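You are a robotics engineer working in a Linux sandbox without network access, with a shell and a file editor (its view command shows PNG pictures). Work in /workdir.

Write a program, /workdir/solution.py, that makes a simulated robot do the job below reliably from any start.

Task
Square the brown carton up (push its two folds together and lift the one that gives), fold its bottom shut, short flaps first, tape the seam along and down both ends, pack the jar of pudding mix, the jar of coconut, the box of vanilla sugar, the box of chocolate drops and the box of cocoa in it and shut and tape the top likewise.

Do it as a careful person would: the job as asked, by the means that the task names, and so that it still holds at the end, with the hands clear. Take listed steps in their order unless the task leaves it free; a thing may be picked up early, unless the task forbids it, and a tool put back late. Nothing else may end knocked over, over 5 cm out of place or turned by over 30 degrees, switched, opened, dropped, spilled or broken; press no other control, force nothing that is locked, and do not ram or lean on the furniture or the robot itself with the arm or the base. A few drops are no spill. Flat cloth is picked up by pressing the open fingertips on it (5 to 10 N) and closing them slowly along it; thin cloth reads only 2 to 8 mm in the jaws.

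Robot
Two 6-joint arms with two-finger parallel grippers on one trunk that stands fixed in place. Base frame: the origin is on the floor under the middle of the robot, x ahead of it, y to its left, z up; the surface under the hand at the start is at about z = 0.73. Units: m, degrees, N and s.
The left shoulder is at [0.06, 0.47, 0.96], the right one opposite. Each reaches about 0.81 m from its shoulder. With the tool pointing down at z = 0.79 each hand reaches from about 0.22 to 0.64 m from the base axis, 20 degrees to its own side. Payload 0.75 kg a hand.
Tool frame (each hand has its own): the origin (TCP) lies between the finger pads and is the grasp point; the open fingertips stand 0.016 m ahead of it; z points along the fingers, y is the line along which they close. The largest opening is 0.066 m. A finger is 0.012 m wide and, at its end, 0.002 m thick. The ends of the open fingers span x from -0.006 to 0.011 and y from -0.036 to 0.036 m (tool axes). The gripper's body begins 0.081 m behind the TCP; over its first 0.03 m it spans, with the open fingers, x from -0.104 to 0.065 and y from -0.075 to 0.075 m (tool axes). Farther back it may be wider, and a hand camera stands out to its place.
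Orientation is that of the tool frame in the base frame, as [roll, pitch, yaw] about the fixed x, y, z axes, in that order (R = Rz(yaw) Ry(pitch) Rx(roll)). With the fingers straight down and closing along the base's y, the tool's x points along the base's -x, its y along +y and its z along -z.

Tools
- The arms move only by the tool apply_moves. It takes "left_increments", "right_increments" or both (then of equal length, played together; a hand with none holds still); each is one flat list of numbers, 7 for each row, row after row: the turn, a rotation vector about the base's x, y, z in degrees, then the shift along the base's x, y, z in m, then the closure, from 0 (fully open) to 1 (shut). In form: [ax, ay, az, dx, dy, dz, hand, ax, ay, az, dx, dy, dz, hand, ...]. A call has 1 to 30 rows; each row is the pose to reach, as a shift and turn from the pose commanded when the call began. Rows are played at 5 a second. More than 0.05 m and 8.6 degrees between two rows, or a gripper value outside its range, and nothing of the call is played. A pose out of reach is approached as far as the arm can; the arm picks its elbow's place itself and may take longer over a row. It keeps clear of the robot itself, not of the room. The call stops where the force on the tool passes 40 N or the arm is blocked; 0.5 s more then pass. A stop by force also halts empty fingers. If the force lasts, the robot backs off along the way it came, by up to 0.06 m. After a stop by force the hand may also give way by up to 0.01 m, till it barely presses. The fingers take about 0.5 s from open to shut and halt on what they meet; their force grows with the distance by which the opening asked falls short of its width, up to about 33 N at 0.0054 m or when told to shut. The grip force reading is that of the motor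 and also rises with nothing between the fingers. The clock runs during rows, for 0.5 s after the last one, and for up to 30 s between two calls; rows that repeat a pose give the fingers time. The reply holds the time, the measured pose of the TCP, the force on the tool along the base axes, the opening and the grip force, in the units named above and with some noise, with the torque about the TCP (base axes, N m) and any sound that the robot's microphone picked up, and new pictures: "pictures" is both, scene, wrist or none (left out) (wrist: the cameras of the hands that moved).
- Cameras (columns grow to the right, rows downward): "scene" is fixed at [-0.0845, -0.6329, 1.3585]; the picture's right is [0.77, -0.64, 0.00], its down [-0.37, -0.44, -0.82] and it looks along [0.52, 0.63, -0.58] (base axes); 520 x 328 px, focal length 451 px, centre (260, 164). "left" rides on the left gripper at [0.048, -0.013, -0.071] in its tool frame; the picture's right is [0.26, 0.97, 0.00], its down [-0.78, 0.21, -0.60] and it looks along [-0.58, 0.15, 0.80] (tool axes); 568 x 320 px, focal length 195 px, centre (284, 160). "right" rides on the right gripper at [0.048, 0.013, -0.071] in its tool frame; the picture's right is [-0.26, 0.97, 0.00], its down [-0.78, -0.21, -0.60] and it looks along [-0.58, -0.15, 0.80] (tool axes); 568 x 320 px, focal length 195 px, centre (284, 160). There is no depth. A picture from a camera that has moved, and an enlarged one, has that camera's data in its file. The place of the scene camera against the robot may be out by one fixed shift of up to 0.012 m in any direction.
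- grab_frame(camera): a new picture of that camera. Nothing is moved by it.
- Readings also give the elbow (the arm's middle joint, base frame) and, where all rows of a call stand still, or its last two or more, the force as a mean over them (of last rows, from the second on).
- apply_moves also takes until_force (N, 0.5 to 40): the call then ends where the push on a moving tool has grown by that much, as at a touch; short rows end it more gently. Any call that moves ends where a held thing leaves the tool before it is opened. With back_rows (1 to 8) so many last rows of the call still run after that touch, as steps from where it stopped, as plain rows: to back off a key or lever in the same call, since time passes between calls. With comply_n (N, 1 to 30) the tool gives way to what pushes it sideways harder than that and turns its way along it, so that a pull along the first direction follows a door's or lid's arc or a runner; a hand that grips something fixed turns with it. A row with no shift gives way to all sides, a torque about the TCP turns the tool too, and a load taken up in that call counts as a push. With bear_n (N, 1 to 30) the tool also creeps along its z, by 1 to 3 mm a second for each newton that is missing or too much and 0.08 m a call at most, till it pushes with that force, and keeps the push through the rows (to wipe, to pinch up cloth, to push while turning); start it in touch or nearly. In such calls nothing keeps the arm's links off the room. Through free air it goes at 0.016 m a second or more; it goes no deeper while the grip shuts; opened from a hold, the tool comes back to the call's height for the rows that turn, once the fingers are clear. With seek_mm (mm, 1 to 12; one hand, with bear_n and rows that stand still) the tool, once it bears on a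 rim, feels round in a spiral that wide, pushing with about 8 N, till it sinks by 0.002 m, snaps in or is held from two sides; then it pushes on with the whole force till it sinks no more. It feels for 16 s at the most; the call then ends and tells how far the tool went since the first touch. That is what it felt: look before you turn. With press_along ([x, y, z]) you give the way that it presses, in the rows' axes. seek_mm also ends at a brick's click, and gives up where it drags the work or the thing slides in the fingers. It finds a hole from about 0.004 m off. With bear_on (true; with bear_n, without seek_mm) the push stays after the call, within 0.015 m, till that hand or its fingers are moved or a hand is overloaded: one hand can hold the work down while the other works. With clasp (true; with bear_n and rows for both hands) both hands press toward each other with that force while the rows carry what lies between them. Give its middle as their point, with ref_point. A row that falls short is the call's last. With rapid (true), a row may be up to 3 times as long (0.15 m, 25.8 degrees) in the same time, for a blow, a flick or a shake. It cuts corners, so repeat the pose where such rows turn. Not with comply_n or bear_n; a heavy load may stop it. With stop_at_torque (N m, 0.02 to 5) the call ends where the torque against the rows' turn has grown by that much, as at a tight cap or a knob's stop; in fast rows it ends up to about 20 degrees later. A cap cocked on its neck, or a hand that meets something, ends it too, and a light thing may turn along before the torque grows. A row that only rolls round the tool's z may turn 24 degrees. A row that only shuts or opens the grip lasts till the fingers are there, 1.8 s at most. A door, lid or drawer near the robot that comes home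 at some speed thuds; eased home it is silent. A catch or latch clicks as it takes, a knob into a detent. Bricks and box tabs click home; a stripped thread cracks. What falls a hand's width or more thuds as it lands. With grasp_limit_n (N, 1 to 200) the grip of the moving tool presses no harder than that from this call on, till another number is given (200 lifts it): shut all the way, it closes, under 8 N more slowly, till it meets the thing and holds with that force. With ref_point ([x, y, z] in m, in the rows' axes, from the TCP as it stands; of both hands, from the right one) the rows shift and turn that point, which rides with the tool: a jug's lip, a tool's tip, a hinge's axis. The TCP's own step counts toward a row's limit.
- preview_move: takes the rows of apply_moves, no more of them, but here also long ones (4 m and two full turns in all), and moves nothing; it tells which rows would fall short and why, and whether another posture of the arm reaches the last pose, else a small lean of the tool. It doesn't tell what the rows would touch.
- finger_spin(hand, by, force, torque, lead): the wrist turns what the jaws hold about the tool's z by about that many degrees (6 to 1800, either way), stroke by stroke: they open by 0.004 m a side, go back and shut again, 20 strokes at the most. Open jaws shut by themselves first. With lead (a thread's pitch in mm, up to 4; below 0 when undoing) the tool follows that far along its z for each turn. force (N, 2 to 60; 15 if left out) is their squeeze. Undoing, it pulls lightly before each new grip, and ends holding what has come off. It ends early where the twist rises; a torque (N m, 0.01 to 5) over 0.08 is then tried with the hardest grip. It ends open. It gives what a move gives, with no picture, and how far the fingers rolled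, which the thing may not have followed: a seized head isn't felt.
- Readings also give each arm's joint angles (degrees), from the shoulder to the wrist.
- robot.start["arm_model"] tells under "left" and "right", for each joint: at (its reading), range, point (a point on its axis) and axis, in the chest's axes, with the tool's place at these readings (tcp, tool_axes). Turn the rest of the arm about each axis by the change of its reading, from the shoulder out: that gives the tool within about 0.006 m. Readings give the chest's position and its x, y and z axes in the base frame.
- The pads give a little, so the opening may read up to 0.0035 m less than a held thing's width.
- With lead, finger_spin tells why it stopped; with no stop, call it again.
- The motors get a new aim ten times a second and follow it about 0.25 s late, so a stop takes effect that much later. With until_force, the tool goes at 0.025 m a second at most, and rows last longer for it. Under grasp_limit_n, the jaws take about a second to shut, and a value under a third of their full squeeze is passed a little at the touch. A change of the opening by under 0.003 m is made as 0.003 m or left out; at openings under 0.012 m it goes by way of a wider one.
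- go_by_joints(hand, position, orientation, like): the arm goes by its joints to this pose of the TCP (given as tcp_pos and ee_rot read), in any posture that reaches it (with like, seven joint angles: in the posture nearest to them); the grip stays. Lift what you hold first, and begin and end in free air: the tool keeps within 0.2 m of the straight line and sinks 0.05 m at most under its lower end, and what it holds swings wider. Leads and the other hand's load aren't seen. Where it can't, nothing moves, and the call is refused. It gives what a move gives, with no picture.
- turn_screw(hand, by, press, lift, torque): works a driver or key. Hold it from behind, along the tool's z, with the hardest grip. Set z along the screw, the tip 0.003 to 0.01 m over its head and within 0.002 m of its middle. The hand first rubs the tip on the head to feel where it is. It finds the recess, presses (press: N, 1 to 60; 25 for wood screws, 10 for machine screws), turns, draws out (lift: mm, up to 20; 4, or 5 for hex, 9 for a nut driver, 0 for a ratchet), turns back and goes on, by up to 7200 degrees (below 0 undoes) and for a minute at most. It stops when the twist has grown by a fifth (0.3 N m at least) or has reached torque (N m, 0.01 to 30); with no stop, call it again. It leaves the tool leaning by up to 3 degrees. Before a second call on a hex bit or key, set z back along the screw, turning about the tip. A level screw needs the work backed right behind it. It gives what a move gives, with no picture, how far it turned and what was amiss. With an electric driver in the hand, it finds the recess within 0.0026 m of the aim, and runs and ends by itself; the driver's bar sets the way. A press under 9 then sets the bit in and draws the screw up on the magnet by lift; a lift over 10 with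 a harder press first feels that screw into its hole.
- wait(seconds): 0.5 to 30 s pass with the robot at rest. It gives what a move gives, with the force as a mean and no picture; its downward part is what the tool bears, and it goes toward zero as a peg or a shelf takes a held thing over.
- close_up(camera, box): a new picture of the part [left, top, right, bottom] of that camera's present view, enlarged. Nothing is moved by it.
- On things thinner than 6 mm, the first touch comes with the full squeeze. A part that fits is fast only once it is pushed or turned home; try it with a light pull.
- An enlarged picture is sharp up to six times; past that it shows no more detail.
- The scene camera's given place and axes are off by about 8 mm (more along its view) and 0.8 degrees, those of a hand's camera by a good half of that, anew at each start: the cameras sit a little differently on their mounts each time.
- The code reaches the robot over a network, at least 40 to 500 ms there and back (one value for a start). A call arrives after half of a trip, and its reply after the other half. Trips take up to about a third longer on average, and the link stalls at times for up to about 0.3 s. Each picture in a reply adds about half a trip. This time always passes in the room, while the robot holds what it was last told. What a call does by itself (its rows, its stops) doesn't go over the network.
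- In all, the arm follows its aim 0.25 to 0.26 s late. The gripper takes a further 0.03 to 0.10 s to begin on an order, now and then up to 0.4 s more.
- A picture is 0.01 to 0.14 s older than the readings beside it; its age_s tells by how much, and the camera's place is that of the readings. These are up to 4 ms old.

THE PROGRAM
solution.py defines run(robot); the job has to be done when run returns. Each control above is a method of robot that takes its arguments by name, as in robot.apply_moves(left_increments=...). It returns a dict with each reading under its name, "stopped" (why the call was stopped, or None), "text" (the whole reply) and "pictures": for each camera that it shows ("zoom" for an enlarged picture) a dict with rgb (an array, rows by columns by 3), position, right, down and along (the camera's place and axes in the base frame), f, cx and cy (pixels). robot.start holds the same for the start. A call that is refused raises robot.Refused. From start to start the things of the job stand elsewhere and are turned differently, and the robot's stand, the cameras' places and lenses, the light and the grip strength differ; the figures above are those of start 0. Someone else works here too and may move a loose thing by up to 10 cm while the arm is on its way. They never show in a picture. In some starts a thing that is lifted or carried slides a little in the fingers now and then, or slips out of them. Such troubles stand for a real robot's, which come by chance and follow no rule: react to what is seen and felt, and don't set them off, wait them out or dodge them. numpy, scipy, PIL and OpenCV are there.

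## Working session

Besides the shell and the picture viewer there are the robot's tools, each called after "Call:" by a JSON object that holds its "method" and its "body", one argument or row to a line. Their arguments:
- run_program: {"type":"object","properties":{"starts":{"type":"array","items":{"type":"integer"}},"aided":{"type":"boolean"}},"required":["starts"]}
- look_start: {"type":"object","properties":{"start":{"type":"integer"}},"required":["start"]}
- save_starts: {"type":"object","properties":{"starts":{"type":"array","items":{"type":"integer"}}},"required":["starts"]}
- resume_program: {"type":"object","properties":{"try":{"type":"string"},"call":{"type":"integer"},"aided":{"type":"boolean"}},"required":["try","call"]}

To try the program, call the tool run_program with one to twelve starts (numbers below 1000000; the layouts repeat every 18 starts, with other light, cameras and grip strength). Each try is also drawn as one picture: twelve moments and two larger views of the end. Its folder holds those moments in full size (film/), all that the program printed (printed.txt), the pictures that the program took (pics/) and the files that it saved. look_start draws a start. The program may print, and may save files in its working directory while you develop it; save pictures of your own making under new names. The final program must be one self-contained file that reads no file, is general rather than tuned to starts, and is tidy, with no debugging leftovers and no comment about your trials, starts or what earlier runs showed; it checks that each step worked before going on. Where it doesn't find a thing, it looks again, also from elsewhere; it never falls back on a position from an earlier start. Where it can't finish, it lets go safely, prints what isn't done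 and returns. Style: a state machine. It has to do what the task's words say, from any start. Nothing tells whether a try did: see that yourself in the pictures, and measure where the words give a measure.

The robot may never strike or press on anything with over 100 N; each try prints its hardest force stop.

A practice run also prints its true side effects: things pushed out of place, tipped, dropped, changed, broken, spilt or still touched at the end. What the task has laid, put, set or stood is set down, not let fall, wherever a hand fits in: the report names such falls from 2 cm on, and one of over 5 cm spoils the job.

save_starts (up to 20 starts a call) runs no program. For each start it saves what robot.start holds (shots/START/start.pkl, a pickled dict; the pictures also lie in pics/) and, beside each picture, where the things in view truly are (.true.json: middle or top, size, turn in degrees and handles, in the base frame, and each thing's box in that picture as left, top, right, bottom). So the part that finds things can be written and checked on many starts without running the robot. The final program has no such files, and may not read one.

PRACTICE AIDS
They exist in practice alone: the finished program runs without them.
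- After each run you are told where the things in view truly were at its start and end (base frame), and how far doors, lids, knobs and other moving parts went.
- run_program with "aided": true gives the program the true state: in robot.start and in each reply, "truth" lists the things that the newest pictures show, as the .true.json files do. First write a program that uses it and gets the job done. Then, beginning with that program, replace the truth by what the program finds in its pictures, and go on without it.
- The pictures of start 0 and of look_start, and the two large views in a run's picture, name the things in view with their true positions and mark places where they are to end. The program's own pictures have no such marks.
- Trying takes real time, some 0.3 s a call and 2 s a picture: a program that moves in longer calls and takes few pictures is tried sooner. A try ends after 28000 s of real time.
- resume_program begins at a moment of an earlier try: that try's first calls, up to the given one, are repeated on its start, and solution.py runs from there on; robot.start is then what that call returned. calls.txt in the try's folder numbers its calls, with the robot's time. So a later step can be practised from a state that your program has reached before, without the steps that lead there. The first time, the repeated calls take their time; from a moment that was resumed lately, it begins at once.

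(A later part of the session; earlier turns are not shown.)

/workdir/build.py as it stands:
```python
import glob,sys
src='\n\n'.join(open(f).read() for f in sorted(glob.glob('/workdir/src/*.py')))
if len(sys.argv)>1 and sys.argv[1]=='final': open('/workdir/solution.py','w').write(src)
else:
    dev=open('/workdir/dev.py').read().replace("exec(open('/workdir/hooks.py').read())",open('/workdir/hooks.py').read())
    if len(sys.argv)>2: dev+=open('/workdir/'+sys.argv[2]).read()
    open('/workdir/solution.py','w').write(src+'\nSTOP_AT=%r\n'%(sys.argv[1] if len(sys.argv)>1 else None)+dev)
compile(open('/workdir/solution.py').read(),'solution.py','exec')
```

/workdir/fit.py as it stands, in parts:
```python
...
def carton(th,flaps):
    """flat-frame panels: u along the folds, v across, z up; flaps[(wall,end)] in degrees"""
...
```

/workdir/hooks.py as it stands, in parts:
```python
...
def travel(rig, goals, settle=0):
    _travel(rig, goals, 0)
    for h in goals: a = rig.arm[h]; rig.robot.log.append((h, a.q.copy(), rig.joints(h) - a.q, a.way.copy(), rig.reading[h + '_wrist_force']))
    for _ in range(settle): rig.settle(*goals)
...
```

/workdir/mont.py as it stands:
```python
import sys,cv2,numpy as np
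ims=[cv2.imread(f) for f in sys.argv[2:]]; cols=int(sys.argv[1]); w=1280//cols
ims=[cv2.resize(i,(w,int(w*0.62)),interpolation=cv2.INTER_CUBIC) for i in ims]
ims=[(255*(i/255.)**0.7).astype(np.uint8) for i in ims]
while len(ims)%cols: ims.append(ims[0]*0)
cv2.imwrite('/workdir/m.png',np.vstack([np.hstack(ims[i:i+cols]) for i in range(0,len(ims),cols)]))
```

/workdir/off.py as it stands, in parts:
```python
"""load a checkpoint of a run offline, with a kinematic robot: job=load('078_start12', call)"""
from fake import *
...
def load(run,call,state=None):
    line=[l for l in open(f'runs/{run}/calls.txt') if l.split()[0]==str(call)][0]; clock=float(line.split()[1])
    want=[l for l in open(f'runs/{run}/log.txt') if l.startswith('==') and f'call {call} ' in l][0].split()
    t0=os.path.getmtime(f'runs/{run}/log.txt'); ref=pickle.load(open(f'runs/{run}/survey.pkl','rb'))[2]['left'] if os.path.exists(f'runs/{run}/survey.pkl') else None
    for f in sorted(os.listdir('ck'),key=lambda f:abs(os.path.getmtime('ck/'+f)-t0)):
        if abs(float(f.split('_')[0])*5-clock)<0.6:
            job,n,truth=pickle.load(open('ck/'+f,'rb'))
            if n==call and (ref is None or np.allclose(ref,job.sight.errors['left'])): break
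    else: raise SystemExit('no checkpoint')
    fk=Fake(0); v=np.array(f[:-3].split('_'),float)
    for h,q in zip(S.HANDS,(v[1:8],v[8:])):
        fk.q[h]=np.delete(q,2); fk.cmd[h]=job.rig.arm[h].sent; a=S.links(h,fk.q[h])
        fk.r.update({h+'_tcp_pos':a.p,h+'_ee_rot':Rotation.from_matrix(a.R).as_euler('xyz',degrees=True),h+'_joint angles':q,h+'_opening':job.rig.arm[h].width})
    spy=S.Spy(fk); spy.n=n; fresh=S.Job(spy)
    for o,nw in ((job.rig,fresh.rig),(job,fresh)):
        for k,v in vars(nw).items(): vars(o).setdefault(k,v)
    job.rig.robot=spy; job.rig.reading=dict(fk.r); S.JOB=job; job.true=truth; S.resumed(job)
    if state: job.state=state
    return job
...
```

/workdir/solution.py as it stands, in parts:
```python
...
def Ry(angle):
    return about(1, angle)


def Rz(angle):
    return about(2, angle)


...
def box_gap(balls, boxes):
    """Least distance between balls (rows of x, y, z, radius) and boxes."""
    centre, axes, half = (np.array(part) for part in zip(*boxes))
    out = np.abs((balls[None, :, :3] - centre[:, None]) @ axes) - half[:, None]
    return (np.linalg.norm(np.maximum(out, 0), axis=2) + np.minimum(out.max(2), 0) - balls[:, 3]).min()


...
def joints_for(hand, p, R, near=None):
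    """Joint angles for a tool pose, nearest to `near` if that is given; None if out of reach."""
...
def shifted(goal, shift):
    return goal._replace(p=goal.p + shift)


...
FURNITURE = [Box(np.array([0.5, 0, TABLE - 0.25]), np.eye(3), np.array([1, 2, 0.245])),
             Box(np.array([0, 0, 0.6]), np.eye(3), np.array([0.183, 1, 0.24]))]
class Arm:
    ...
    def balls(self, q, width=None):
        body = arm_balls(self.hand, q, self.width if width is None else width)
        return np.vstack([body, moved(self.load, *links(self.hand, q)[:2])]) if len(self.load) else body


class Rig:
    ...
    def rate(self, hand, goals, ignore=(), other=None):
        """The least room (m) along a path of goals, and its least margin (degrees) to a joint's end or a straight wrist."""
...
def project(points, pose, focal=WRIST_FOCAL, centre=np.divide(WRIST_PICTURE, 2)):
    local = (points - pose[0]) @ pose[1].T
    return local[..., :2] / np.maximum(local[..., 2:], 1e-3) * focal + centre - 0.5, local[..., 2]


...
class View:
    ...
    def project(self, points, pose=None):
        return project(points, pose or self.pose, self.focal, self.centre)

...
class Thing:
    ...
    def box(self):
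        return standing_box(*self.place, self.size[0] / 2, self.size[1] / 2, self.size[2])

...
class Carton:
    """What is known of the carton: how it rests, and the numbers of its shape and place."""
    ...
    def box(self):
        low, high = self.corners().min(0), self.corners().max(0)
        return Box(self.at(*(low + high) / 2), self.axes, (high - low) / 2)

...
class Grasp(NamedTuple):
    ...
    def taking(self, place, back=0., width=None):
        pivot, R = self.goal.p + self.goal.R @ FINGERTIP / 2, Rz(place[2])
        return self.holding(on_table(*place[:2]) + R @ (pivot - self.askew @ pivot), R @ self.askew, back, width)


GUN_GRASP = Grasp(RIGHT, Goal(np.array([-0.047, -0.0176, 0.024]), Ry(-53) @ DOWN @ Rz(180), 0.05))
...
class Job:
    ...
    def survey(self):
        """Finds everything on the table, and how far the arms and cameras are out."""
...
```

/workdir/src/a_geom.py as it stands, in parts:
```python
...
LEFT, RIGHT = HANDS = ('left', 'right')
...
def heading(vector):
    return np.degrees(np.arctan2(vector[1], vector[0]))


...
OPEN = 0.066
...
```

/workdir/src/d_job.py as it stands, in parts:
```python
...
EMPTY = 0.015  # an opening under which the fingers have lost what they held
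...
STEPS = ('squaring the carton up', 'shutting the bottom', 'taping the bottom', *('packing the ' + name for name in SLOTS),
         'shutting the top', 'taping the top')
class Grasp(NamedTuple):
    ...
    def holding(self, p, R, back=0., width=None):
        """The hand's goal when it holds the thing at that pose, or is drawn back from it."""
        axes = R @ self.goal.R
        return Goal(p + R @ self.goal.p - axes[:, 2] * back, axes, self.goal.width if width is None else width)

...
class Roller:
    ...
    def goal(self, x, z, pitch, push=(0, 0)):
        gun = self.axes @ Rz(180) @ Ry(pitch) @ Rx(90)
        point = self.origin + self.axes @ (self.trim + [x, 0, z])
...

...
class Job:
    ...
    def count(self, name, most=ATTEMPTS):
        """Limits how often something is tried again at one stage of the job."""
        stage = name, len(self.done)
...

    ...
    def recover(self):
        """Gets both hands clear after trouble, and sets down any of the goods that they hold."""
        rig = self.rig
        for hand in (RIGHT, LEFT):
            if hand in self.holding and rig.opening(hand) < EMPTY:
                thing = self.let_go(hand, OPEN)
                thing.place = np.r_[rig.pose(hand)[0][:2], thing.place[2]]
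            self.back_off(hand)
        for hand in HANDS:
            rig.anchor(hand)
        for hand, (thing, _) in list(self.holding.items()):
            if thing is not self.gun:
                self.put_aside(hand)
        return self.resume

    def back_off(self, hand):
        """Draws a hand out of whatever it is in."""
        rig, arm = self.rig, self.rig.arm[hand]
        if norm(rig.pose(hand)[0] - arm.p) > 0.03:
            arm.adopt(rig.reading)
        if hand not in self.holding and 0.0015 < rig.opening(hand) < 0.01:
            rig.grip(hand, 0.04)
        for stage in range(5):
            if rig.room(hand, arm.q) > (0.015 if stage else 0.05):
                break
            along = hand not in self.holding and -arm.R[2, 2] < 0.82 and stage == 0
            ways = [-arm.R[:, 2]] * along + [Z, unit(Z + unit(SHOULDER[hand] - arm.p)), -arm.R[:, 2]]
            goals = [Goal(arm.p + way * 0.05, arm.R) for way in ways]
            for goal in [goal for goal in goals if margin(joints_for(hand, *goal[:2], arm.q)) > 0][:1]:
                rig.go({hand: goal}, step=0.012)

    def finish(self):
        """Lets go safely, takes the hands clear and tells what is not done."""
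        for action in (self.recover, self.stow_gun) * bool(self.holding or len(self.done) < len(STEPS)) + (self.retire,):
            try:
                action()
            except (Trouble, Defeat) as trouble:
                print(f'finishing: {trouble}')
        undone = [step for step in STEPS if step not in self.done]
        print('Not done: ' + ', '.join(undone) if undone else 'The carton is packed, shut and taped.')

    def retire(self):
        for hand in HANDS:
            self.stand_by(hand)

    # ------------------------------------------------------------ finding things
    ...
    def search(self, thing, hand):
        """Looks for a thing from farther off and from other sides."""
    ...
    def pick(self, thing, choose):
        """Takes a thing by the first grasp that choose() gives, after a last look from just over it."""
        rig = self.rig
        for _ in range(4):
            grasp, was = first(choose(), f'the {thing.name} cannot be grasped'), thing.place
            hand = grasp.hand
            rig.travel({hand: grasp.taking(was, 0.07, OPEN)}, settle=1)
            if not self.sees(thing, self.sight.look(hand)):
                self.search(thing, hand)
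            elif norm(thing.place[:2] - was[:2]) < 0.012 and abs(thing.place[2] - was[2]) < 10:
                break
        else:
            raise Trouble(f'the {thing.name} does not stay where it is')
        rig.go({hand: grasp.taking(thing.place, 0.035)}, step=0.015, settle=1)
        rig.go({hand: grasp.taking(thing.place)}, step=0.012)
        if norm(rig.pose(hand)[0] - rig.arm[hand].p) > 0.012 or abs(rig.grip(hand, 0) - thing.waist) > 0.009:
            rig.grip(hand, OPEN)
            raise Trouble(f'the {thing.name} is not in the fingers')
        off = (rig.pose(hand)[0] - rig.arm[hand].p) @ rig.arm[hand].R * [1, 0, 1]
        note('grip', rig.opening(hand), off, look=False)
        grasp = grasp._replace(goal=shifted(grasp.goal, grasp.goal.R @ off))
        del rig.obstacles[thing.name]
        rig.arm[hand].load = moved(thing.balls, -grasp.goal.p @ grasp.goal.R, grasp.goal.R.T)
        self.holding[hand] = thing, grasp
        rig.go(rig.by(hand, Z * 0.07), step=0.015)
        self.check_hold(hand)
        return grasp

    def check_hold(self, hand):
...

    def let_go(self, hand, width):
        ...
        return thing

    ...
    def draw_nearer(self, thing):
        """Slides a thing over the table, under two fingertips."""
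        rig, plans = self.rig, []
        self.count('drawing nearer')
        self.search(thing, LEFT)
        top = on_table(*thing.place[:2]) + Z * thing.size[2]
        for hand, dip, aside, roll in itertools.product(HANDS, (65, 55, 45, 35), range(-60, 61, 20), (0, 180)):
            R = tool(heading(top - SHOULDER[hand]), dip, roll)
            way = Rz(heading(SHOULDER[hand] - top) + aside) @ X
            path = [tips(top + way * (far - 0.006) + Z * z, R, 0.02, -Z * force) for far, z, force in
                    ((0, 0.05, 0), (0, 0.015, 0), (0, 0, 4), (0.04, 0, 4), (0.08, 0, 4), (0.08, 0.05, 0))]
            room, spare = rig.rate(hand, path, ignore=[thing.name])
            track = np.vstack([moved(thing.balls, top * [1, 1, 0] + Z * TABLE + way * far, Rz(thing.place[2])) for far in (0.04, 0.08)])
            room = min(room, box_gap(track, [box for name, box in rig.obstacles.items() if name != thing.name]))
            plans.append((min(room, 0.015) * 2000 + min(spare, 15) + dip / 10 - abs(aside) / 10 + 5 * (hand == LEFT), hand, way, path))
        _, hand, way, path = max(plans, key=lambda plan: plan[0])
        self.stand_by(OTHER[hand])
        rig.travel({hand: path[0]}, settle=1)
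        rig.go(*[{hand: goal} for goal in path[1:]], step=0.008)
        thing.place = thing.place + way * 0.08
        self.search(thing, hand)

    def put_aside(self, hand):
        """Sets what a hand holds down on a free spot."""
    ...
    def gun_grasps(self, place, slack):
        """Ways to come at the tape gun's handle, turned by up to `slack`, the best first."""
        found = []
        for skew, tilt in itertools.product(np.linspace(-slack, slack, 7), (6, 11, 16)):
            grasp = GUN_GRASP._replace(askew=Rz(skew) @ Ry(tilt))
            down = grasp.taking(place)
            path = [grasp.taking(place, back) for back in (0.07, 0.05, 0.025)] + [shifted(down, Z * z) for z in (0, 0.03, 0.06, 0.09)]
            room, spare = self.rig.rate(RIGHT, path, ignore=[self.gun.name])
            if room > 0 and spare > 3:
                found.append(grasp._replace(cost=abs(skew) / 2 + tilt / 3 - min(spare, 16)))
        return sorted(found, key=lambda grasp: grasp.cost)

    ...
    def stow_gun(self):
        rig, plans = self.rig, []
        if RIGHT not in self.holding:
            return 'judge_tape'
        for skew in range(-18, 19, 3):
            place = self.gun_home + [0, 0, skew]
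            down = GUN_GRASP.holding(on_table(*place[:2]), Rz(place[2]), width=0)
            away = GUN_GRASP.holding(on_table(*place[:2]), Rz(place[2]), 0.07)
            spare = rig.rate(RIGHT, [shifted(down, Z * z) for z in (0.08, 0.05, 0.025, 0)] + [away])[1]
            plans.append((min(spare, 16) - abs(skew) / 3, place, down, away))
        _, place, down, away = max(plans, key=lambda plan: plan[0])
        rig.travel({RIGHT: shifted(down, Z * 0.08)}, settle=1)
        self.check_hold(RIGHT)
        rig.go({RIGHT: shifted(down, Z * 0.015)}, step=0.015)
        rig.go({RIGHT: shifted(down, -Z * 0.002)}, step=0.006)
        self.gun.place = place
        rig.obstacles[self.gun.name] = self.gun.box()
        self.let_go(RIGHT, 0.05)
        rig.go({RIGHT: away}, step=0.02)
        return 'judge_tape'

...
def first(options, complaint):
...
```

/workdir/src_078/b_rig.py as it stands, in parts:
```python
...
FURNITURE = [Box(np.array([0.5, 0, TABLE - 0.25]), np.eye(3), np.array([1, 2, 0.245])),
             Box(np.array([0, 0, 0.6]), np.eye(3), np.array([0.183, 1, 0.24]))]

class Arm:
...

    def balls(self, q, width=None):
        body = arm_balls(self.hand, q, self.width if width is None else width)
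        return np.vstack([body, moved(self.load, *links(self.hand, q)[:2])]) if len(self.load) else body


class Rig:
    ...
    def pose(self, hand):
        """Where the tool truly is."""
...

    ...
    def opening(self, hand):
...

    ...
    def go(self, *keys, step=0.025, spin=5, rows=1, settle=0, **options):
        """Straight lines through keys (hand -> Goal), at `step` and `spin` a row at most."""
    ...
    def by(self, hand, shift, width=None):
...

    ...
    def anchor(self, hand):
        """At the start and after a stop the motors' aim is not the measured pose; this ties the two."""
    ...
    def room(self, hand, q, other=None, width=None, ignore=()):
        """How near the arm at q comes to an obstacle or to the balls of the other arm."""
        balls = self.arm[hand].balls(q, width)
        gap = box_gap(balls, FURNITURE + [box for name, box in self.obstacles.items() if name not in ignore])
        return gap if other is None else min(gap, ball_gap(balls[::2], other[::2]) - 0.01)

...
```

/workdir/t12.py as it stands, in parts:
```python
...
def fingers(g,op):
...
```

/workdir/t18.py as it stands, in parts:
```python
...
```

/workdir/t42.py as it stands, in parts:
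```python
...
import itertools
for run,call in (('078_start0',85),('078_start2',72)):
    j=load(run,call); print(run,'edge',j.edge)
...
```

```bash
cd /workdir; cat > ed.py <<'E'
"""tiny editing helpers: from ed import *; F('d_job'); rep(a,b); between(a,b,new); W()"""
st={}
def F(n):
    if 'p' in st: W()
    st['p']=n if '.' in n else f'/workdir/src/{n}.py'; st['s']=open(st['p']).read()
def W(): open(st.pop('p'),'w').write(st['s'])
def rep(a,b):
    assert st['s'].count(a)==1,(st['s'].count(a),a); st['s']=st['s'].replace(a,b)
def between(a,b,new):
    s=st['s']; assert s.count(a)==1,(s.count(a),a); i=s.index(a); j=s.index(b,i); st['s']=s[:i]+new+s[j:]
E
python - <<'E'
from ed import *
F('d_job')
between("        rig = self.rig\n        for hand in (RIGHT, LEFT):\n            if hand in self.holding","    def back_off",'''        rig, lost = self.rig, {}
        for hand in (RIGHT, LEFT):
            if hand in self.holding and rig.opening(hand) < EMPTY:
                lost[hand] = self.let_go(hand, OPEN)
                lost[hand].place = np.r_[rig.pose(hand)[0][:2], lost[hand].place[2]]
            self.back_off(hand)
        for hand in HANDS:
            rig.anchor(hand)
        for hand, thing in lost.items():
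            self.search(thing, hand)
        for hand, (thing, _) in list(self.holding.items()):
            if thing is not self.gun:
                self.put_aside(hand)
        return self.resume

''')
between("        for action in (self.recover, self.stow_gun)","        undone =",'''        for action in (self.recover, self.retire) if len(self.done) < len(STEPS) else (self.retire,):
            try:
                action()
            except (Trouble, Defeat) as trouble:
                print(f'finishing: {trouble}')
''')
rep('''    def retire(self):
''','''    def retire(self):
        if RIGHT in self.holding and self.holding[RIGHT][0] is self.gun:
            self.stow_gun()
''')
rep('''        if RIGHT not in self.holding:
            return 'judge_tape'
''','''        if RIGHT not in self.holding:
            self.pick(self.gun, lambda: self.gun_grasps(self.gun.place, 12))
''')
W()
E
python build.py None; for n in 0 1 2 4 5 6 8 10 11 12 14 16; do echo "-- $n"; python t18.py 078_start$n 2>&1 | grep -v "^     #\|^   [ac-z]* #\|^   be[n]\|^   begun" | cut -d'|' -f1 | sed 's/   best #[0-9]*//' | awk '/tell_jars/{n=gsub(/clear:/,"c"); print n, $(NF-1), $NF; next}{printf "%s;", $0}'; done
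```

```text
-- 0
 32.58 right 15 -1.0 18 ; 30.0 40 -30 -1 ; 37.5 10 -60 1 ; 37.7 right 15 -1.0 8 ; 35.0 0 25 1 ; 35.0 0 25 1 ;The carton is packed, shut and taped.;6 913 15
-- 1
 36.7 right 15 -1.0 18 ;fetch_gun: the tape gun cannot be grasped;fetch_gun: the tape gun cannot be grasped;fetch_gun: the tape gun cannot be grasped;fetch_gun: the tape gun cannot be grasped;fetch_gun: the tape gun cannot be grasped;fetch_gun: the tape gun cannot be grasped;giving up: fetch_gun has failed 5 times;Not done: taping the bottom, packing the jar of pudding mix, packing the jar of coconut, packing the box of vanilla sugar, packing the box of chocolate drops, packing the box of cocoa, shutting the top, taping the top;7 393 11
-- 2
 24.76 right 15 -1.0 18 ; 30.0 40 -30 -1 ; 37.5 10 -60 1 ; 36.2 right 30 -1.0 8 ; 34.88 0 25 1 ; 35.0 0 25 1 ;The carton is packed, shut and taped.;5 890 15
-- 4
 36.7 right 15 -1.0 18 ;fetch_gun: the tape gun cannot be grasped;fetch_gun: the tape gun cannot be grasped;fetch_gun: the tape gun cannot be grasped;fetch_gun: the tape gun cannot be grasped;fetch_gun: the tape gun cannot be grasped;fetch_gun: the tape gun cannot be grasped;giving up: fetch_gun has failed 5 times;Not done: taping the bottom, packing the jar of pudding mix, packing the jar of coconut, packing the box of vanilla sugar, packing the box of chocolate drops, packing the box of cocoa, shutting the top, taping the top;6 372 12
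-- 5
 32.58 right 15 -1.0 18 ; 30.0 40 -30 -1 ; 37.5 10 -60 1 ; 37.7 right 15 -1.0 8 ; 35.0 0 25 1 ; 35.0 0 25 1 ;The carton is packed, shut and taped.;5 886 16
-- 6
 32.58 right 15 -1.0 18 ; 30.0 40 -30 -1 ; 37.5 10 -60 1 ; 37.7 right 15 -1.0 8 ; 35.0 0 25 1 ; 35.0 0 25 1 ;The carton is packed, shut and taped.;5 896 13
-- 8
 33.72 right 15 -1.0 18 ; 30.0 40 -30 -1 ; 37.5 10 -60 1 ; 37.7 right 15 -1.0 8 ; 35.0 0 25 1 ; 35.0 0 25 1 ;The carton is packed, shut and taped.;7 952 15
-- 10
 32.58 right 15 -1.0 18 ; 30.0 40 -30 -1 ; 37.5 10 -60 1 ; 37.7 right 15 -1.0 8 ; 35.0 0 25 1 ; 35.0 0 25 1 ;The carton is packed, shut and taped.;6 910 17
-- 11
 32.78 right 15 -1.0 18 ; 30.0 40 -30 -1 ; 37.5 10 -60 1 ; 37.7 right 15 -1.0 8 ; 35.0 0 25 1 ; 35.0 0 25 1 ;The carton is packed, shut and taped.;5 887 16
-- 12
 36.7 right 15 -1.0 18 ; 29.65 40 -30 -1 ; 37.5 10 -60 1 ; 37.7 right 15 -1.0 8 ; 35.0 0 25 1 ; 35.0 0 25 1 ;The carton is packed, shut and taped.;7 937 16
-- 14
 36.7 right 15 -1.0 18 ;fetch_gun: the tape gun cannot be grasped;fetch_gun: the tape gun cannot be grasped;fetch_gun: the tape gun cannot be grasped;fetch_gun: the tape gun cannot be grasped;fetch_gun: the tape gun cannot be grasped;fetch_gun: the tape gun cannot be grasped;giving up: fetch_gun has failed 5 times;Not done: taping the bottom, packing the jar of pudding mix, packing the jar of coconut, packing the box of vanilla sugar, packing the box of chocolate drops, packing the box of cocoa, shutting the top, taping the top;7 390 13
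-- 16
 32.69 right 15 -1.0 18 ; 30.0 40 -30 -1 ; 37.5 10 -60 1 ; 37.7 right 15 -1.0 8 ; 35.0 0 25 1 ; 35.0 0 25 1 ;The carton is packed, shut and taped.;5 891 15
```

```bash
cd /workdir; cat > t45.py <<'E'
from off import *
import json,glob,itertools
from solution import *
for run,call in (('078_start1',109),('078_start4',137),('078_start14',135)):
    j=load(run,call); j.carton=Carton('bottom up',[*j.work_place,0,88,88,53,53]); j.rig.obstacles['carton']=j.carton.box(); print(run,j.gun.place.round(3),j.work_place)
    for skew,tilt in ((0,6),(-12,6),(12,6),(0,16),(-12,16),(12,16),(24,16),(-24,16),(0,26)):
        g=GUN_GRASP._replace(askew=Rz(skew)@Ry(tilt)); down=g.taking(j.gun.place)
        path=[g.taking(j.gun.place,b) for b in (0.07,0.05,0.025)]+[shifted(down,Z*z) for z in (0,0.03,0.06,0.09)]
        qs=[joints_for(RIGHT,p.p,p.R) for p in path]
        gaps={n:round(min(box_gap(j.rig.arm[RIGHT].balls(q,0.05),[b]) for q in qs if q is not None),3) for n,b in [*j.rig.obstacles.items(),('table',FURNITURE[0]),('stand',FURNITURE[1])] if n!='tape gun'}
        print('  ',skew,tilt,np.round(j.rig.rate(RIGHT,path,ignore=['tape gun']),3),qs[0].round(),qs[3].round(),min(gaps.items(),key=lambda k:k[1]))
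for n in range(18):
    for f in glob.glob(f'shots/{n}/**/*.true.json',recursive=True):
        t=[t for t in (lambda d:d if isinstance(d,list) else d.get('things',d))(json.load(open(f))) if 'gun' in t['name']]
        if t: print(n,np.round(t[0]['centre'][:2],2),t[0]['yaw'],end='; '); break
E
python t45.py
```

```text
078_start1 [ 0.413 -0.64  -4.324] [  0.41  -0.15 150.  ]
   0 6 [-0.031 25.604] [-57.  16. 152. 117.  41.  14.] [-47.  30. 144. 133.  43.   6.] ('stand', np.float64(-0.031))
   -12 6 [-0.029 19.945] [-47.  14. 158. 144.  41.   6.] [-40.  30. 147. 155.  44.   2.] ('stand', np.float64(-0.029))
   12 6 [-0.031 33.19 ] [-62.  18. 145.  93.  44.  23.] [-52.  31. 139. 111.  42.  13.] ('stand', np.float64(-0.031))
   0 16 [-0.011 22.365] [-50.   9. 148. 100.  26.  40.] [-43.  25. 141. 124.  27.  20.] ('stand', np.float64(-0.011))
   -12 16 [-0.006 12.873] [-42.   7. 152. 129.  20.  28.] [-38.  24. 143. 150.  26.  10.] ('stand', np.float64(-0.006))
   12 16 [-0.01  29.417] [-55.  12. 142.  79.  33.  46.] [-47.  26. 137. 101.  30.  28.] ('stand', np.float64(-0.01))
   24 16 [-0.003 34.583] [-57.  16. 135.  65.  40.  48.] [-49.  28. 132.  82.  35.  35.] ('stand', np.float64(-0.003))
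   -24 16 [ -1. -99.] [-32.   6. 154. 171.  17.   5.] [-32.  24. 144. 175.  26.   2.] ('stand', np.float64(0.007))
   0 26 [ 0.017 15.092] [-43.   7. 141.  58.  20.  87.] [-39.  23. 136.  95.  15.  53.] ('table', np.float64(0.017))
078_start4 [ 0.401 -0.637  9.48 ] [  0.41  -0.15 150.  ]
   0 6 [-0.031 34.997] [-65.  19. 143.  88.  45.  25.] [-55.  31. 138. 105.  43.  15.] ('stand', np.float64(-0.031))
   -12 6 [-0.033 27.031] [-61.  16. 151. 110.  41.  17.] [-50.  30. 143. 127.  43.   7.] ('stand', np.float64(-0.033))
   12 6 [-0.031 37.137] [-67.  23. 134.  71.  51.  31.] [-57.  33. 131.  87.  46.  22.] ('stand', np.float64(-0.031))
   0 16 [-0.016 31.13 ] [-58.  13. 141.  75.  35.  46.] [-50.  27. 136.  96.  31.  30.] ('stand', np.float64(-0.016))
   -12 16 [-0.017 24.51 ] [-53.   9. 147.  93.  28.  42.] [-46.  25. 140. 118.  28.  22.] ('stand', np.float64(-0.017))
   12 16 [-0.009 36.063] [-60.  16. 134.  62.  42.  47.] [-52.  28. 131.  78.  36.  35.] ('stand', np.float64(-0.009))
   24 16 [ 0.007 39.583] [-60.  20. 126.  52.  50.  47.] [-53.  30. 125.  64.  42.  38.] ('stand', np.float64(0.007))
   -24 16 [-0.014 15.627] [-46.   7. 152. 120.  22.  32.] [-41.  24. 143. 143.  27.  12.] ('stand', np.float64(-0.014))
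   0 26 [ 0.013 22.48 ] [-50.  10. 136.  52.  30.  76.] [-44.  24. 133.  74.  22.  57.] ('stand', np.float64(0.013))
078_start14 [ 0.405 -0.679 10.613] [  0.41  -0.15 150.  ]
   0 6 [-0.031 36.484] [-68.  23. 134.  79.  47.  33.] [-59.  34. 129.  93.  43.  24.] ('stand', np.float64(-0.031))
   -12 6 [-0.031 35.918] [-65.  19. 142.  98.  42.  26.] [-56.  32. 135. 114.  40.  17.] ('stand', np.float64(-0.031))
   12 6 [-0.025 34.321] [-69.  27. 124.  65.  54.  37.] [-60.  36. 122.  77.  48.  30.] ('stand', np.float64(-0.025))
   0 16 [-0.012 33.346] [-61.  17. 132.  66.  39.  51.] [-54.  29. 128.  82.  33.  40.] ('stand', np.float64(-0.012))
   -12 16 [-0.014 27.527] [-58.  14. 139.  81.  31.  50.] [-52.  28. 132. 101.  28.  33.] ('stand', np.float64(-0.014))
   12 16 [-0.004 38.411] [-63.  21. 124.  55.  47.  51.] [-56.  32. 122.  67.  40.  43.] ('stand', np.float64(-0.004))
   24 16 [ 0.01  35.976] [-63.  25. 116.  47.  55.  49.] [-56.  34. 116.  56.  47.  44.] ('wall', np.float64(0.01))
   -24 16 [-0.011 19.963] [-53.  11. 144. 102.  23.  43.] [-48.  26. 136. 125.  24.  24.] ('stand', np.float64(-0.011))
   0 26 [ 0.017 26.687] [-54.  15. 128.  47.  35.  77.] [-49.  27. 125.  61.  27.  65.] ('table', np.float64(0.017))
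7 [ 0.56 -0.69] 13.0; 8 [ 0.44 -0.53] -9.0; 10 [ 0.43 -0.46] 10.0; 12 [ 0.49 -0.62] 17.0; 14 [ 0.4  -0.68] 10.0; 
```

```bash
cd /workdir; cat > t46.py <<'E'
import pickle,numpy as np
from solution import *
ims=[]
for run in ('078_start12','078_start14','078_start2'):
    views=pickle.load(open(f'runs/{run}/survey.pkl','rb'))[0]
    x,y=np.meshgrid(np.arange(-0.2,0.4,0.0015),np.arange(-0.3,-0.95,-0.0015)); P=np.dstack([x,y,0*x+0.83])
    tot=0;w=0
    for v in views[:1]:
        uv,d=v.project(P); im=cv2.remap(v.rgb,uv.astype(np.float32),None,cv2.INTER_LINEAR); im=(255*(im/255)**0.55).astype(np.uint8)
    for k in np.arange(-0.4,-0.95,-0.1): cv2.putText(im,f'{k:.1f}',(0,int((-0.3-k)/0.0015)),0,0.4,(255,0,0)); im[int((-0.3-k)/0.0015),::4]=(255,0,0)
    im[::4,int(0.383/0.0015)]=(0,255,0); ims.append(im)
cv2.imwrite('m.png',np.hstack(ims)[...,::-1])
E
python t46.py; grep -h "robot's body" runs/*/printed.txt runs/*/log.txt | wc -l
```

```text
50
```

View /workdir/m.png

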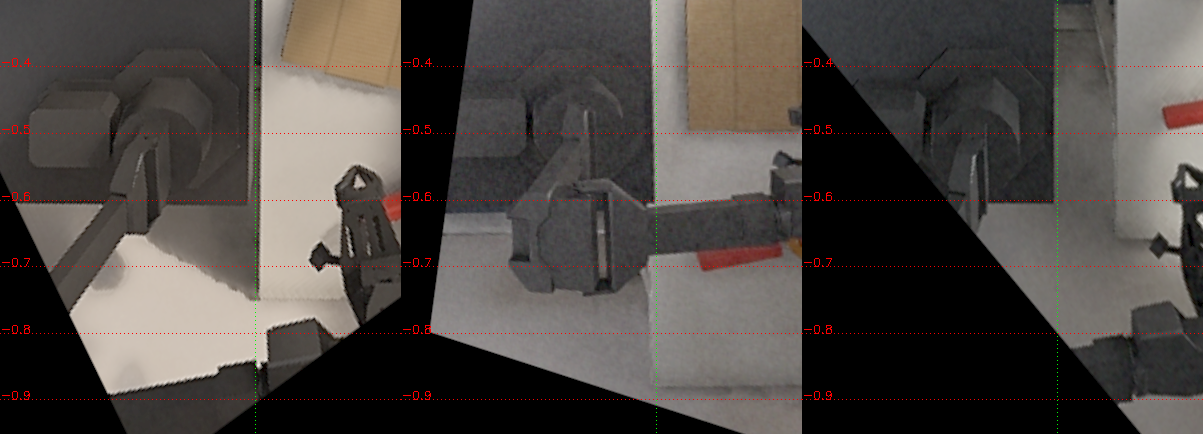

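```bash
cd /workdir; python - <<'E'
from ed import *
F('b_rig')
rep("np.array([0.183, 1, 0.24])","np.array([0.183, 0.615, 0.24])")
rep("""        balls = self.arm[hand].balls(q, width)
        gap""","""        balls = self.arm[hand].balls(q, width, 'load' not in ignore)
        gap""")
rep("def balls(self, q, width=None):","def balls(self, q, width=None, laden=True):")
rep("if len(self.load) else body","if laden and len(self.load) else body")
F('d_job')
rep("np.linspace(-slack, slack, 7), (6, 11, 16))","np.linspace(-slack, slack, 7), (6, 11, 16, 21, 26))")
rep("for z in (0, 0.03, 0.06, 0.09)]","for z in (0, 0.04, 0.08, 0.12)]")
rep("ignore=[self.gun.name])\n            if room > 0 and spare > 3:","ignore=[self.gun.name, 'load'])\n            if room > 0 and spare > 3:")
rep("found.append(grasp._replace(cost=abs(skew) / 2 + tilt / 3 - min(spare, 16)))","found.append(grasp._replace(cost=abs(skew) / 2 + tilt / 3 - min(spare, 16) - min(room, 0.008) * 500))")
between("        rig, plans = self.rig, []\n        if RIGHT not in","        return 'judge_tape'\n\n    def judge_tape",'''        """Lays the tape gun back where it was: head first, as it hangs in the fingers."""
        rig = self.rig
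        if RIGHT not in self.holding:
            self.pick(self.gun, lambda: self.gun_grasps(self.gun.place, 12))
        grasp = first(self.gun_grasps(self.gun_home, 15), 'the tape gun cannot be put back')
        down, droop = grasp.taking(self.gun_home, width=0), -0.19 * grasp.askew[2, 0]
        rig.travel({RIGHT: shifted(down, Z * (0.05 + droop))}, settle=1)
        self.check_hold(RIGHT)
        rig.go({RIGHT: shifted(down, Z * (0.01 + droop))}, step=0.015)
        rig.go({RIGHT: shifted(down, -Z * 0.003)}, step=0.006)
        self.gun.place = self.gun_home + Z * heading(grasp.askew[:, 0])
        rig.obstacles[self.gun.name] = self.gun.box()
        self.let_go(RIGHT, 0.05)
        rig.go({RIGHT: grasp.taking(self.gun_home, 0.07)}, step=0.02)
''')
rep("""        grasp = grasp._replace(goal=shifted(grasp.goal, grasp.goal.R @ off))
""","""        lift = 0.07 + abs(grasp.askew[2, 0]) * thing.size[0] / 2
        grasp = grasp._replace(goal=shifted(grasp.goal, grasp.goal.R @ off))
""")
rep("rig.go(rig.by(hand, Z * 0.07), step=0.015)\n        self.check_hold(hand)","rig.go(rig.by(hand, Z * lift), step=0.015)\n        self.check_hold(hand)")
W()
E
python build.py None; for n in 1 4 14 2; do echo "-- $n"; python t18.py 078_start$n 2>&1 | grep -v "^     #\|^   [a-z]* #" | cut -c1-200 | awk '/tell_jars/{n=gsub(/clear:/,"c"); print n, $(NF-1), $NF; next}{printf "%s;", $0}'; done
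```

```text
-- 1
The carton is packed, shut and taped.;7 fold_shorts:36 fold_longs
-- 4
The carton is packed, shut and taped.;6 fold_longs:42 fold_
-- 14
The carton is packed, shut and taped.;7 fold_shorts:36 fold_longs
-- 2
The carton is packed, shut and taped.;5 fold_longs:40 fold_longs:42
```

Call:
{"method": "run_program", "body": {
  "starts": [0,1,2,4,5,6,8,9,13,14,15,17],
  "aided": true
}}

```text
start 0: the program ran to its end; ended at 1057 s after 633 calls; force stops 0; side effects: none; picture: runs/079_start0/film.png
truly, at the start (base frame, m): jar of pudding mix middle [0.321, 0.073, 0.763], turned -173.0 degrees; brown carton inside top [0.38, -0.115, 0.808], turned -90.0 degrees; jar of coconut middle [0.484, 0.299, 0.763], turned 58.0 degrees; box of vanilla sugar middle [0.42, 0.051, 0.748], turned 165.0 degrees; box of chocolate drops middle [0.613, 0.134, 0.749], turned -14.0 degrees; box of cocoa middle [0.597, -0.011, 0.761], turned 145.0 degrees; brown carton front bottom flap middle [0.336, -0.115, 0.732], turned to 0.0 degrees (shut 90.0, open 0.0); brown carton back wall middle [0.425, -0.265, 0.741], turned to 178.0 degrees (shut 90.0, open 0.0); brown carton left wall middle [0.425, -0.08, 0.738], turned to 2.0 degrees (shut 90.0, open 0.0); brown carton left bottom flap middle [0.34, -0.08, 0.738], turned to 0.0 degrees (shut 90.0, open 0.0); brown carton back bottom flap middle [0.336, -0.265, 0.741], turned to 0.0 degrees (shut 90.0, open 0.0); brown carton right wall middle [0.425, -0.3, 0.734], turned to 2.0 degrees (shut 90.0, open 0.0); brown carton right bottom flap middle [0.34, -0.3, 0.734], turned to -0.0 degrees (shut 90.0, open 0.0); brown carton front top flap middle [0.514, -0.115, 0.732], turned to 0.0 degrees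 (shut 90.0, open 0.0); brown carton left top flap middle [0.51, -0.08, 0.738], turned to 0.0 degrees (shut 90.0, open 0.0); brown carton back top flap middle [0.514, -0.265, 0.741], turned to 0.0 degrees (shut 90.0, open 0.0)
truly, at the end (base frame, m): brown carton middle [0.377, -0.2, 0.782], turned 147.0 degrees; red tape gun middle [0.472, -0.532, 0.759], turned 9.0 degrees; brown carton front top flap middle [0.398, -0.168, 0.833], turned to 90.2 degrees (shut 90.0, open 0.0); brown carton left top flap middle [0.478, -0.174, 0.829], turned to 90.0 degrees (shut 90.0, open 0.0); brown carton left wall middle [0.511, -0.194, 0.782], turned to 88.2 degrees (shut 90.0, open 0.0); brown carton right top flap middle [0.355, -0.093, 0.829], turned to 90.0 degrees (shut 90.0, open 0.0); brown carton back top flap middle [0.435, -0.1, 0.833], turned to 90.3 degrees (shut 90.0, open 0.0); brown carton right wall middle [0.322, -0.074, 0.782], turned to 88.2 degrees (shut 90.0, open 0.0); brown carton back wall middle [0.456, -0.068, 0.782], turned to 91.8 degrees (shut 90.0, open 0.0)
truly, parts that move: brown carton front bottom flap turns from 90 (shut) to 0 (open) degrees: 0 at the start, -4.7 to 90.3 on the way, 90 at the end; brown carton back wall turns from 90 (shut) to 0 (open) degrees: 178 at the start, 45 to 178 on the way, 91.8 at the end; brown carton left wall turns from 90 (shut) to 0 (open) degrees: 2 at the start, 2 to 135 on the way, 88.2 at the end; brown carton left bottom flap turns from 90 (shut) to 0 (open) degrees: 0 at the start, -8.2 to 132.4 on the way, 89.7 at the end; brown carton back bottom flap turns from 90 (shut) to 0 (open) degrees: 0 at the start, -7.8 to 90.6 on the way, 90 at the end; brown carton right wall turns from 90 (shut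) to 0 (open) degrees: 2 at the start, 2 to 135 on the way, 88.2 at the end; brown carton right bottom flap turns from 90 (shut) to 0 (open) degrees: -0 at the start, -0 to 132.2 on the way, 89.7 at the end; brown carton front top flap turns from 90 (shut) to 0 (open) degrees: 0 at the start, -76.8 to 90.3 on the way, 90.2 at the end

start 1: the program ran to its end; ended at 342 s after 206 calls; force stops 0; side effects: none; picture: runs/079_start1/film.png
truly, at the start (base frame, m): jar of pudding mix middle [0.57, 0.091, 0.763], turned -45.0 degrees; brown carton inside top [0.305, -0.232, 0.808], turned -76.0 degrees; jar of coconut middle [0.331, 0.013, 0.763], turned 103.0 degrees; box of vanilla sugar middle [0.553, -0.076, 0.748], turned 114.0 degrees; box of chocolate drops middle [0.441, 0.024, 0.749], turned -95.0 degrees; box of cocoa middle [0.309, 0.091, 0.761], turned -104.0 degrees; brown carton back wall middle [0.385, -0.367, 0.741], turned to 178.0 degrees (shut 90.0, open 0.0); brown carton back top flap middle [0.471, -0.345, 0.741], turned to 0.0 degrees (shut 90.0, open 0.0); brown carton left wall middle [0.339, -0.187, 0.738], turned to 2.0 degrees (shut 90.0, open 0.0); brown carton back bottom flap middle [0.299, -0.389, 0.741], turned to 0.0 degrees (shut 90.0, open 0.0); brown carton front top flap middle [0.434, -0.199, 0.732], turned to 0.0 degrees (shut 90.0, open 0.0); brown carton left top flap middle [0.421, -0.166, 0.738], turned to 0.0 degrees (shut 90.0, open 0.0); brown carton front bottom flap middle [0.262, -0.243, 0.732], turned to 0.0 degrees (shut 90.0, open 0.0); brown carton left bottom flap middle [0.257, -0.208, 0.738], turned to 0.0 degrees (shut 90.0, open 0.0); carton leaflet middle [0.728, -0.344,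 0.863], turned -97.0 degrees
truly, at the end (base frame, m): brown carton middle [0.422, -0.151, 0.732], turned -84.0 degrees; jar of pudding mix middle [0.48, 0.566, 0.763], turned 33.0 degrees; brown carton inside top [0.378, -0.155, 0.808], turned -84.0 degrees; jar of coconut middle [0.475, 0.421, 0.763], turned 156.0 degrees; box of vanilla sugar middle [0.295, 0.341, 0.748], turned 170.0 degrees; box of chocolate drops middle [0.558, 0.339, 0.749], turned -60.0 degrees; box of cocoa middle [0.438, 0.3, 0.761], turned -71.0 degrees; brown carton back bottom flap middle [0.349, -0.309, 0.741], turned to 0.0 degrees (shut 90.0, open 0.0); brown carton back wall middle [0.437, -0.3, 0.741], turned to 178.0 degrees (shut 90.0, open 0.0); brown carton front bottom flap middle [0.334, -0.16, 0.732], turned to 0.1 degrees (shut 90.0, open 0.0); brown carton left bottom flap middle [0.334, -0.124, 0.738], turned to 0.0 degrees (shut 90.0, open 0.0); brown carton back top flap middle [0.525, -0.291, 0.741], turned to 0.0 degrees (shut 90.0, open 0.0); brown carton left wall middle [0.419, -0.116, 0.738], turned to 2.0 degrees (shut 90.0, open 0.0); brown carton front top flap middle [0.511, -0.142, 0.732], turned to 0.1 degrees (shut 90.0, open 0.0); brown carton left top flap middle [0.503, -0.108, 0.738], turned to 0.0 degrees (shut 90.0, open 0.0); red tape gun middle [0.408, -0.64, 0.759], turned -5.0 degrees
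truly, parts that move: brown carton back wall turns from 90 (shut) to 0 (open) degrees: 178 at the start, 178 to 178 on the way, 178 at the end; brown carton back top flap turns from 90 (shut) to 0 (open) degrees: 0 at the start, 0 to 0 on the way, 0 at the end; brown carton left wall turns from 90 (shut) to 0 (open) degrees: 2 at the start, 2 to 2 on the way, 2 at the end; brown carton back bottom flap turns from 90 (shut) to 0 (open) degrees: 0 at the start, 0 to 0 on the way, 0 at the end; brown carton front top flap turns from 90 (shut) to 0 (open) degrees: 0 at the start, 0 to 0.1 on the way, 0.1 at the end; brown carton left top flap turns from 90 (shut) to 0 (open) degrees: 0 at the start, 0 to 0 on the way, 0 at the end; brown carton front bottom flap turns from 90 (shut) to 0 (open) degrees: 0 at the start, 0 to 0.1 on the way, 0.1 at the end; brown carton left bottom flap turns from 90 (shut) to 0 (open) degrees: 0 at the start, 0 to 0 on the way, 0 at the end

start 2: the program ran to its end; ended at 1069 s after 639 calls; force stops 0; side effects: none; picture: runs/079_start2/film.png
truly, at the start (base frame, m): jar of pudding mix middle [0.364, 0.154, 0.763], turned 10.0 degrees; brown carton inside top [0.43, -0.065, 0.808], turned -90.0 degrees; jar of coconut middle [0.508, 0.354, 0.763], turned 98.0 degrees; box of vanilla sugar middle [0.673, 0.207, 0.748], turned -110.0 degrees; box of chocolate drops middle [0.559, 0.189, 0.749], turned 48.0 degrees; box of cocoa middle [0.37, 0.32, 0.761], turned -13.0 degrees; brown carton front bottom flap middle [0.386, -0.065, 0.732], turned to 0.0 degrees (shut 90.0, open 0.0); brown carton left bottom flap middle [0.39, -0.03, 0.738], turned to 0.0 degrees (shut 90.0, open 0.0); brown carton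 back bottom flap middle [0.386, -0.215, 0.741], turned to 0.0 degrees (shut 90.0, open 0.0); brown carton left wall middle [0.475, -0.03, 0.738], turned to 2.0 degrees (shut 90.0, open 0.0); brown carton back wall middle [0.475, -0.215, 0.741], turned to 178.0 degrees (shut 90.0, open 0.0); brown carton left top flap middle [0.56, -0.03, 0.738], turned to 0.0 degrees (shut 90.0, open 0.0); brown carton front top flap middle [0.564, -0.065, 0.732], turned to 0.0 degrees (shut 90.0, open 0.0); brown carton back top flap middle [0.564, -0.215, 0.741], turned to 0.0 degrees (shut 90.0, open 0.0)
truly, at the end (base frame, m): brown carton middle [0.375, -0.199, 0.782], turned 146.0 degrees; red tape gun middle [0.511, -0.483, 0.759], turned 9.0 degrees; brown carton front top flap middle [0.396, -0.167, 0.833], turned to 90.2 degrees (shut 90.0, open 0.0); brown carton left top flap middle [0.477, -0.176, 0.829], turned to 90.0 degrees (shut 90.0, open 0.0); brown carton left wall middle [0.509, -0.196, 0.782], turned to 88.3 degrees (shut 90.0, open 0.0); brown carton right top flap middle [0.355, -0.092, 0.829], turned to 90.0 degrees (shut 90.0, open 0.0); brown carton back top flap middle [0.436, -0.101, 0.833], turned to 90.3 degrees (shut 90.0, open 0.0); brown carton right wall middle [0.323, -0.072, 0.782], turned to 88.3 degrees (shut 90.0, open 0.0); brown carton back wall middle [0.457, -0.069, 0.782], turned to 91.7 degrees (shut 90.0, open 0.0)
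truly, parts that move: brown carton front bottom flap turns from 90 (shut) to 0 (open) degrees: 0 at the start, -5.1 to 90.4 on the way, 90 at the end; brown carton left bottom flap turns from 90 (shut) to 0 (open) degrees: 0 at the start, -7.9 to 131.7 on the way, 89.7 at the end; brown carton back bottom flap turns from 90 (shut) to 0 (open) degrees: 0 at the start, -6.9 to 90.4 on the way, 90 at the end; brown carton left wall turns from 90 (shut) to 0 (open) degrees: 2 at the start, 2 to 135 on the way, 88.3 at the end; brown carton back wall turns from 90 (shut) to 0 (open) degrees: 178 at the start, 45 to 178 on the way, 91.7 at the end; brown carton left top flap turns from 90 (shut) to 0 (open) degrees: 0 at the start, -4.8 to 109.6 on the way, 90 at the end; brown carton front top flap turns from 90 (shut) to 0 (open) degrees: 0 at the start, -76.5 to 90.3 on the way, 90.2 at the end; brown carton back top flap turns from 90 (shut) to 0 (open) degrees: 0 at the start, -78.3 to 90.3 on the way, 90.3 at the end

start 4: the program ran to its end; ended at 1212 s after 621 calls; force stops 0; side effects: none; picture: runs/079_start4/film.png
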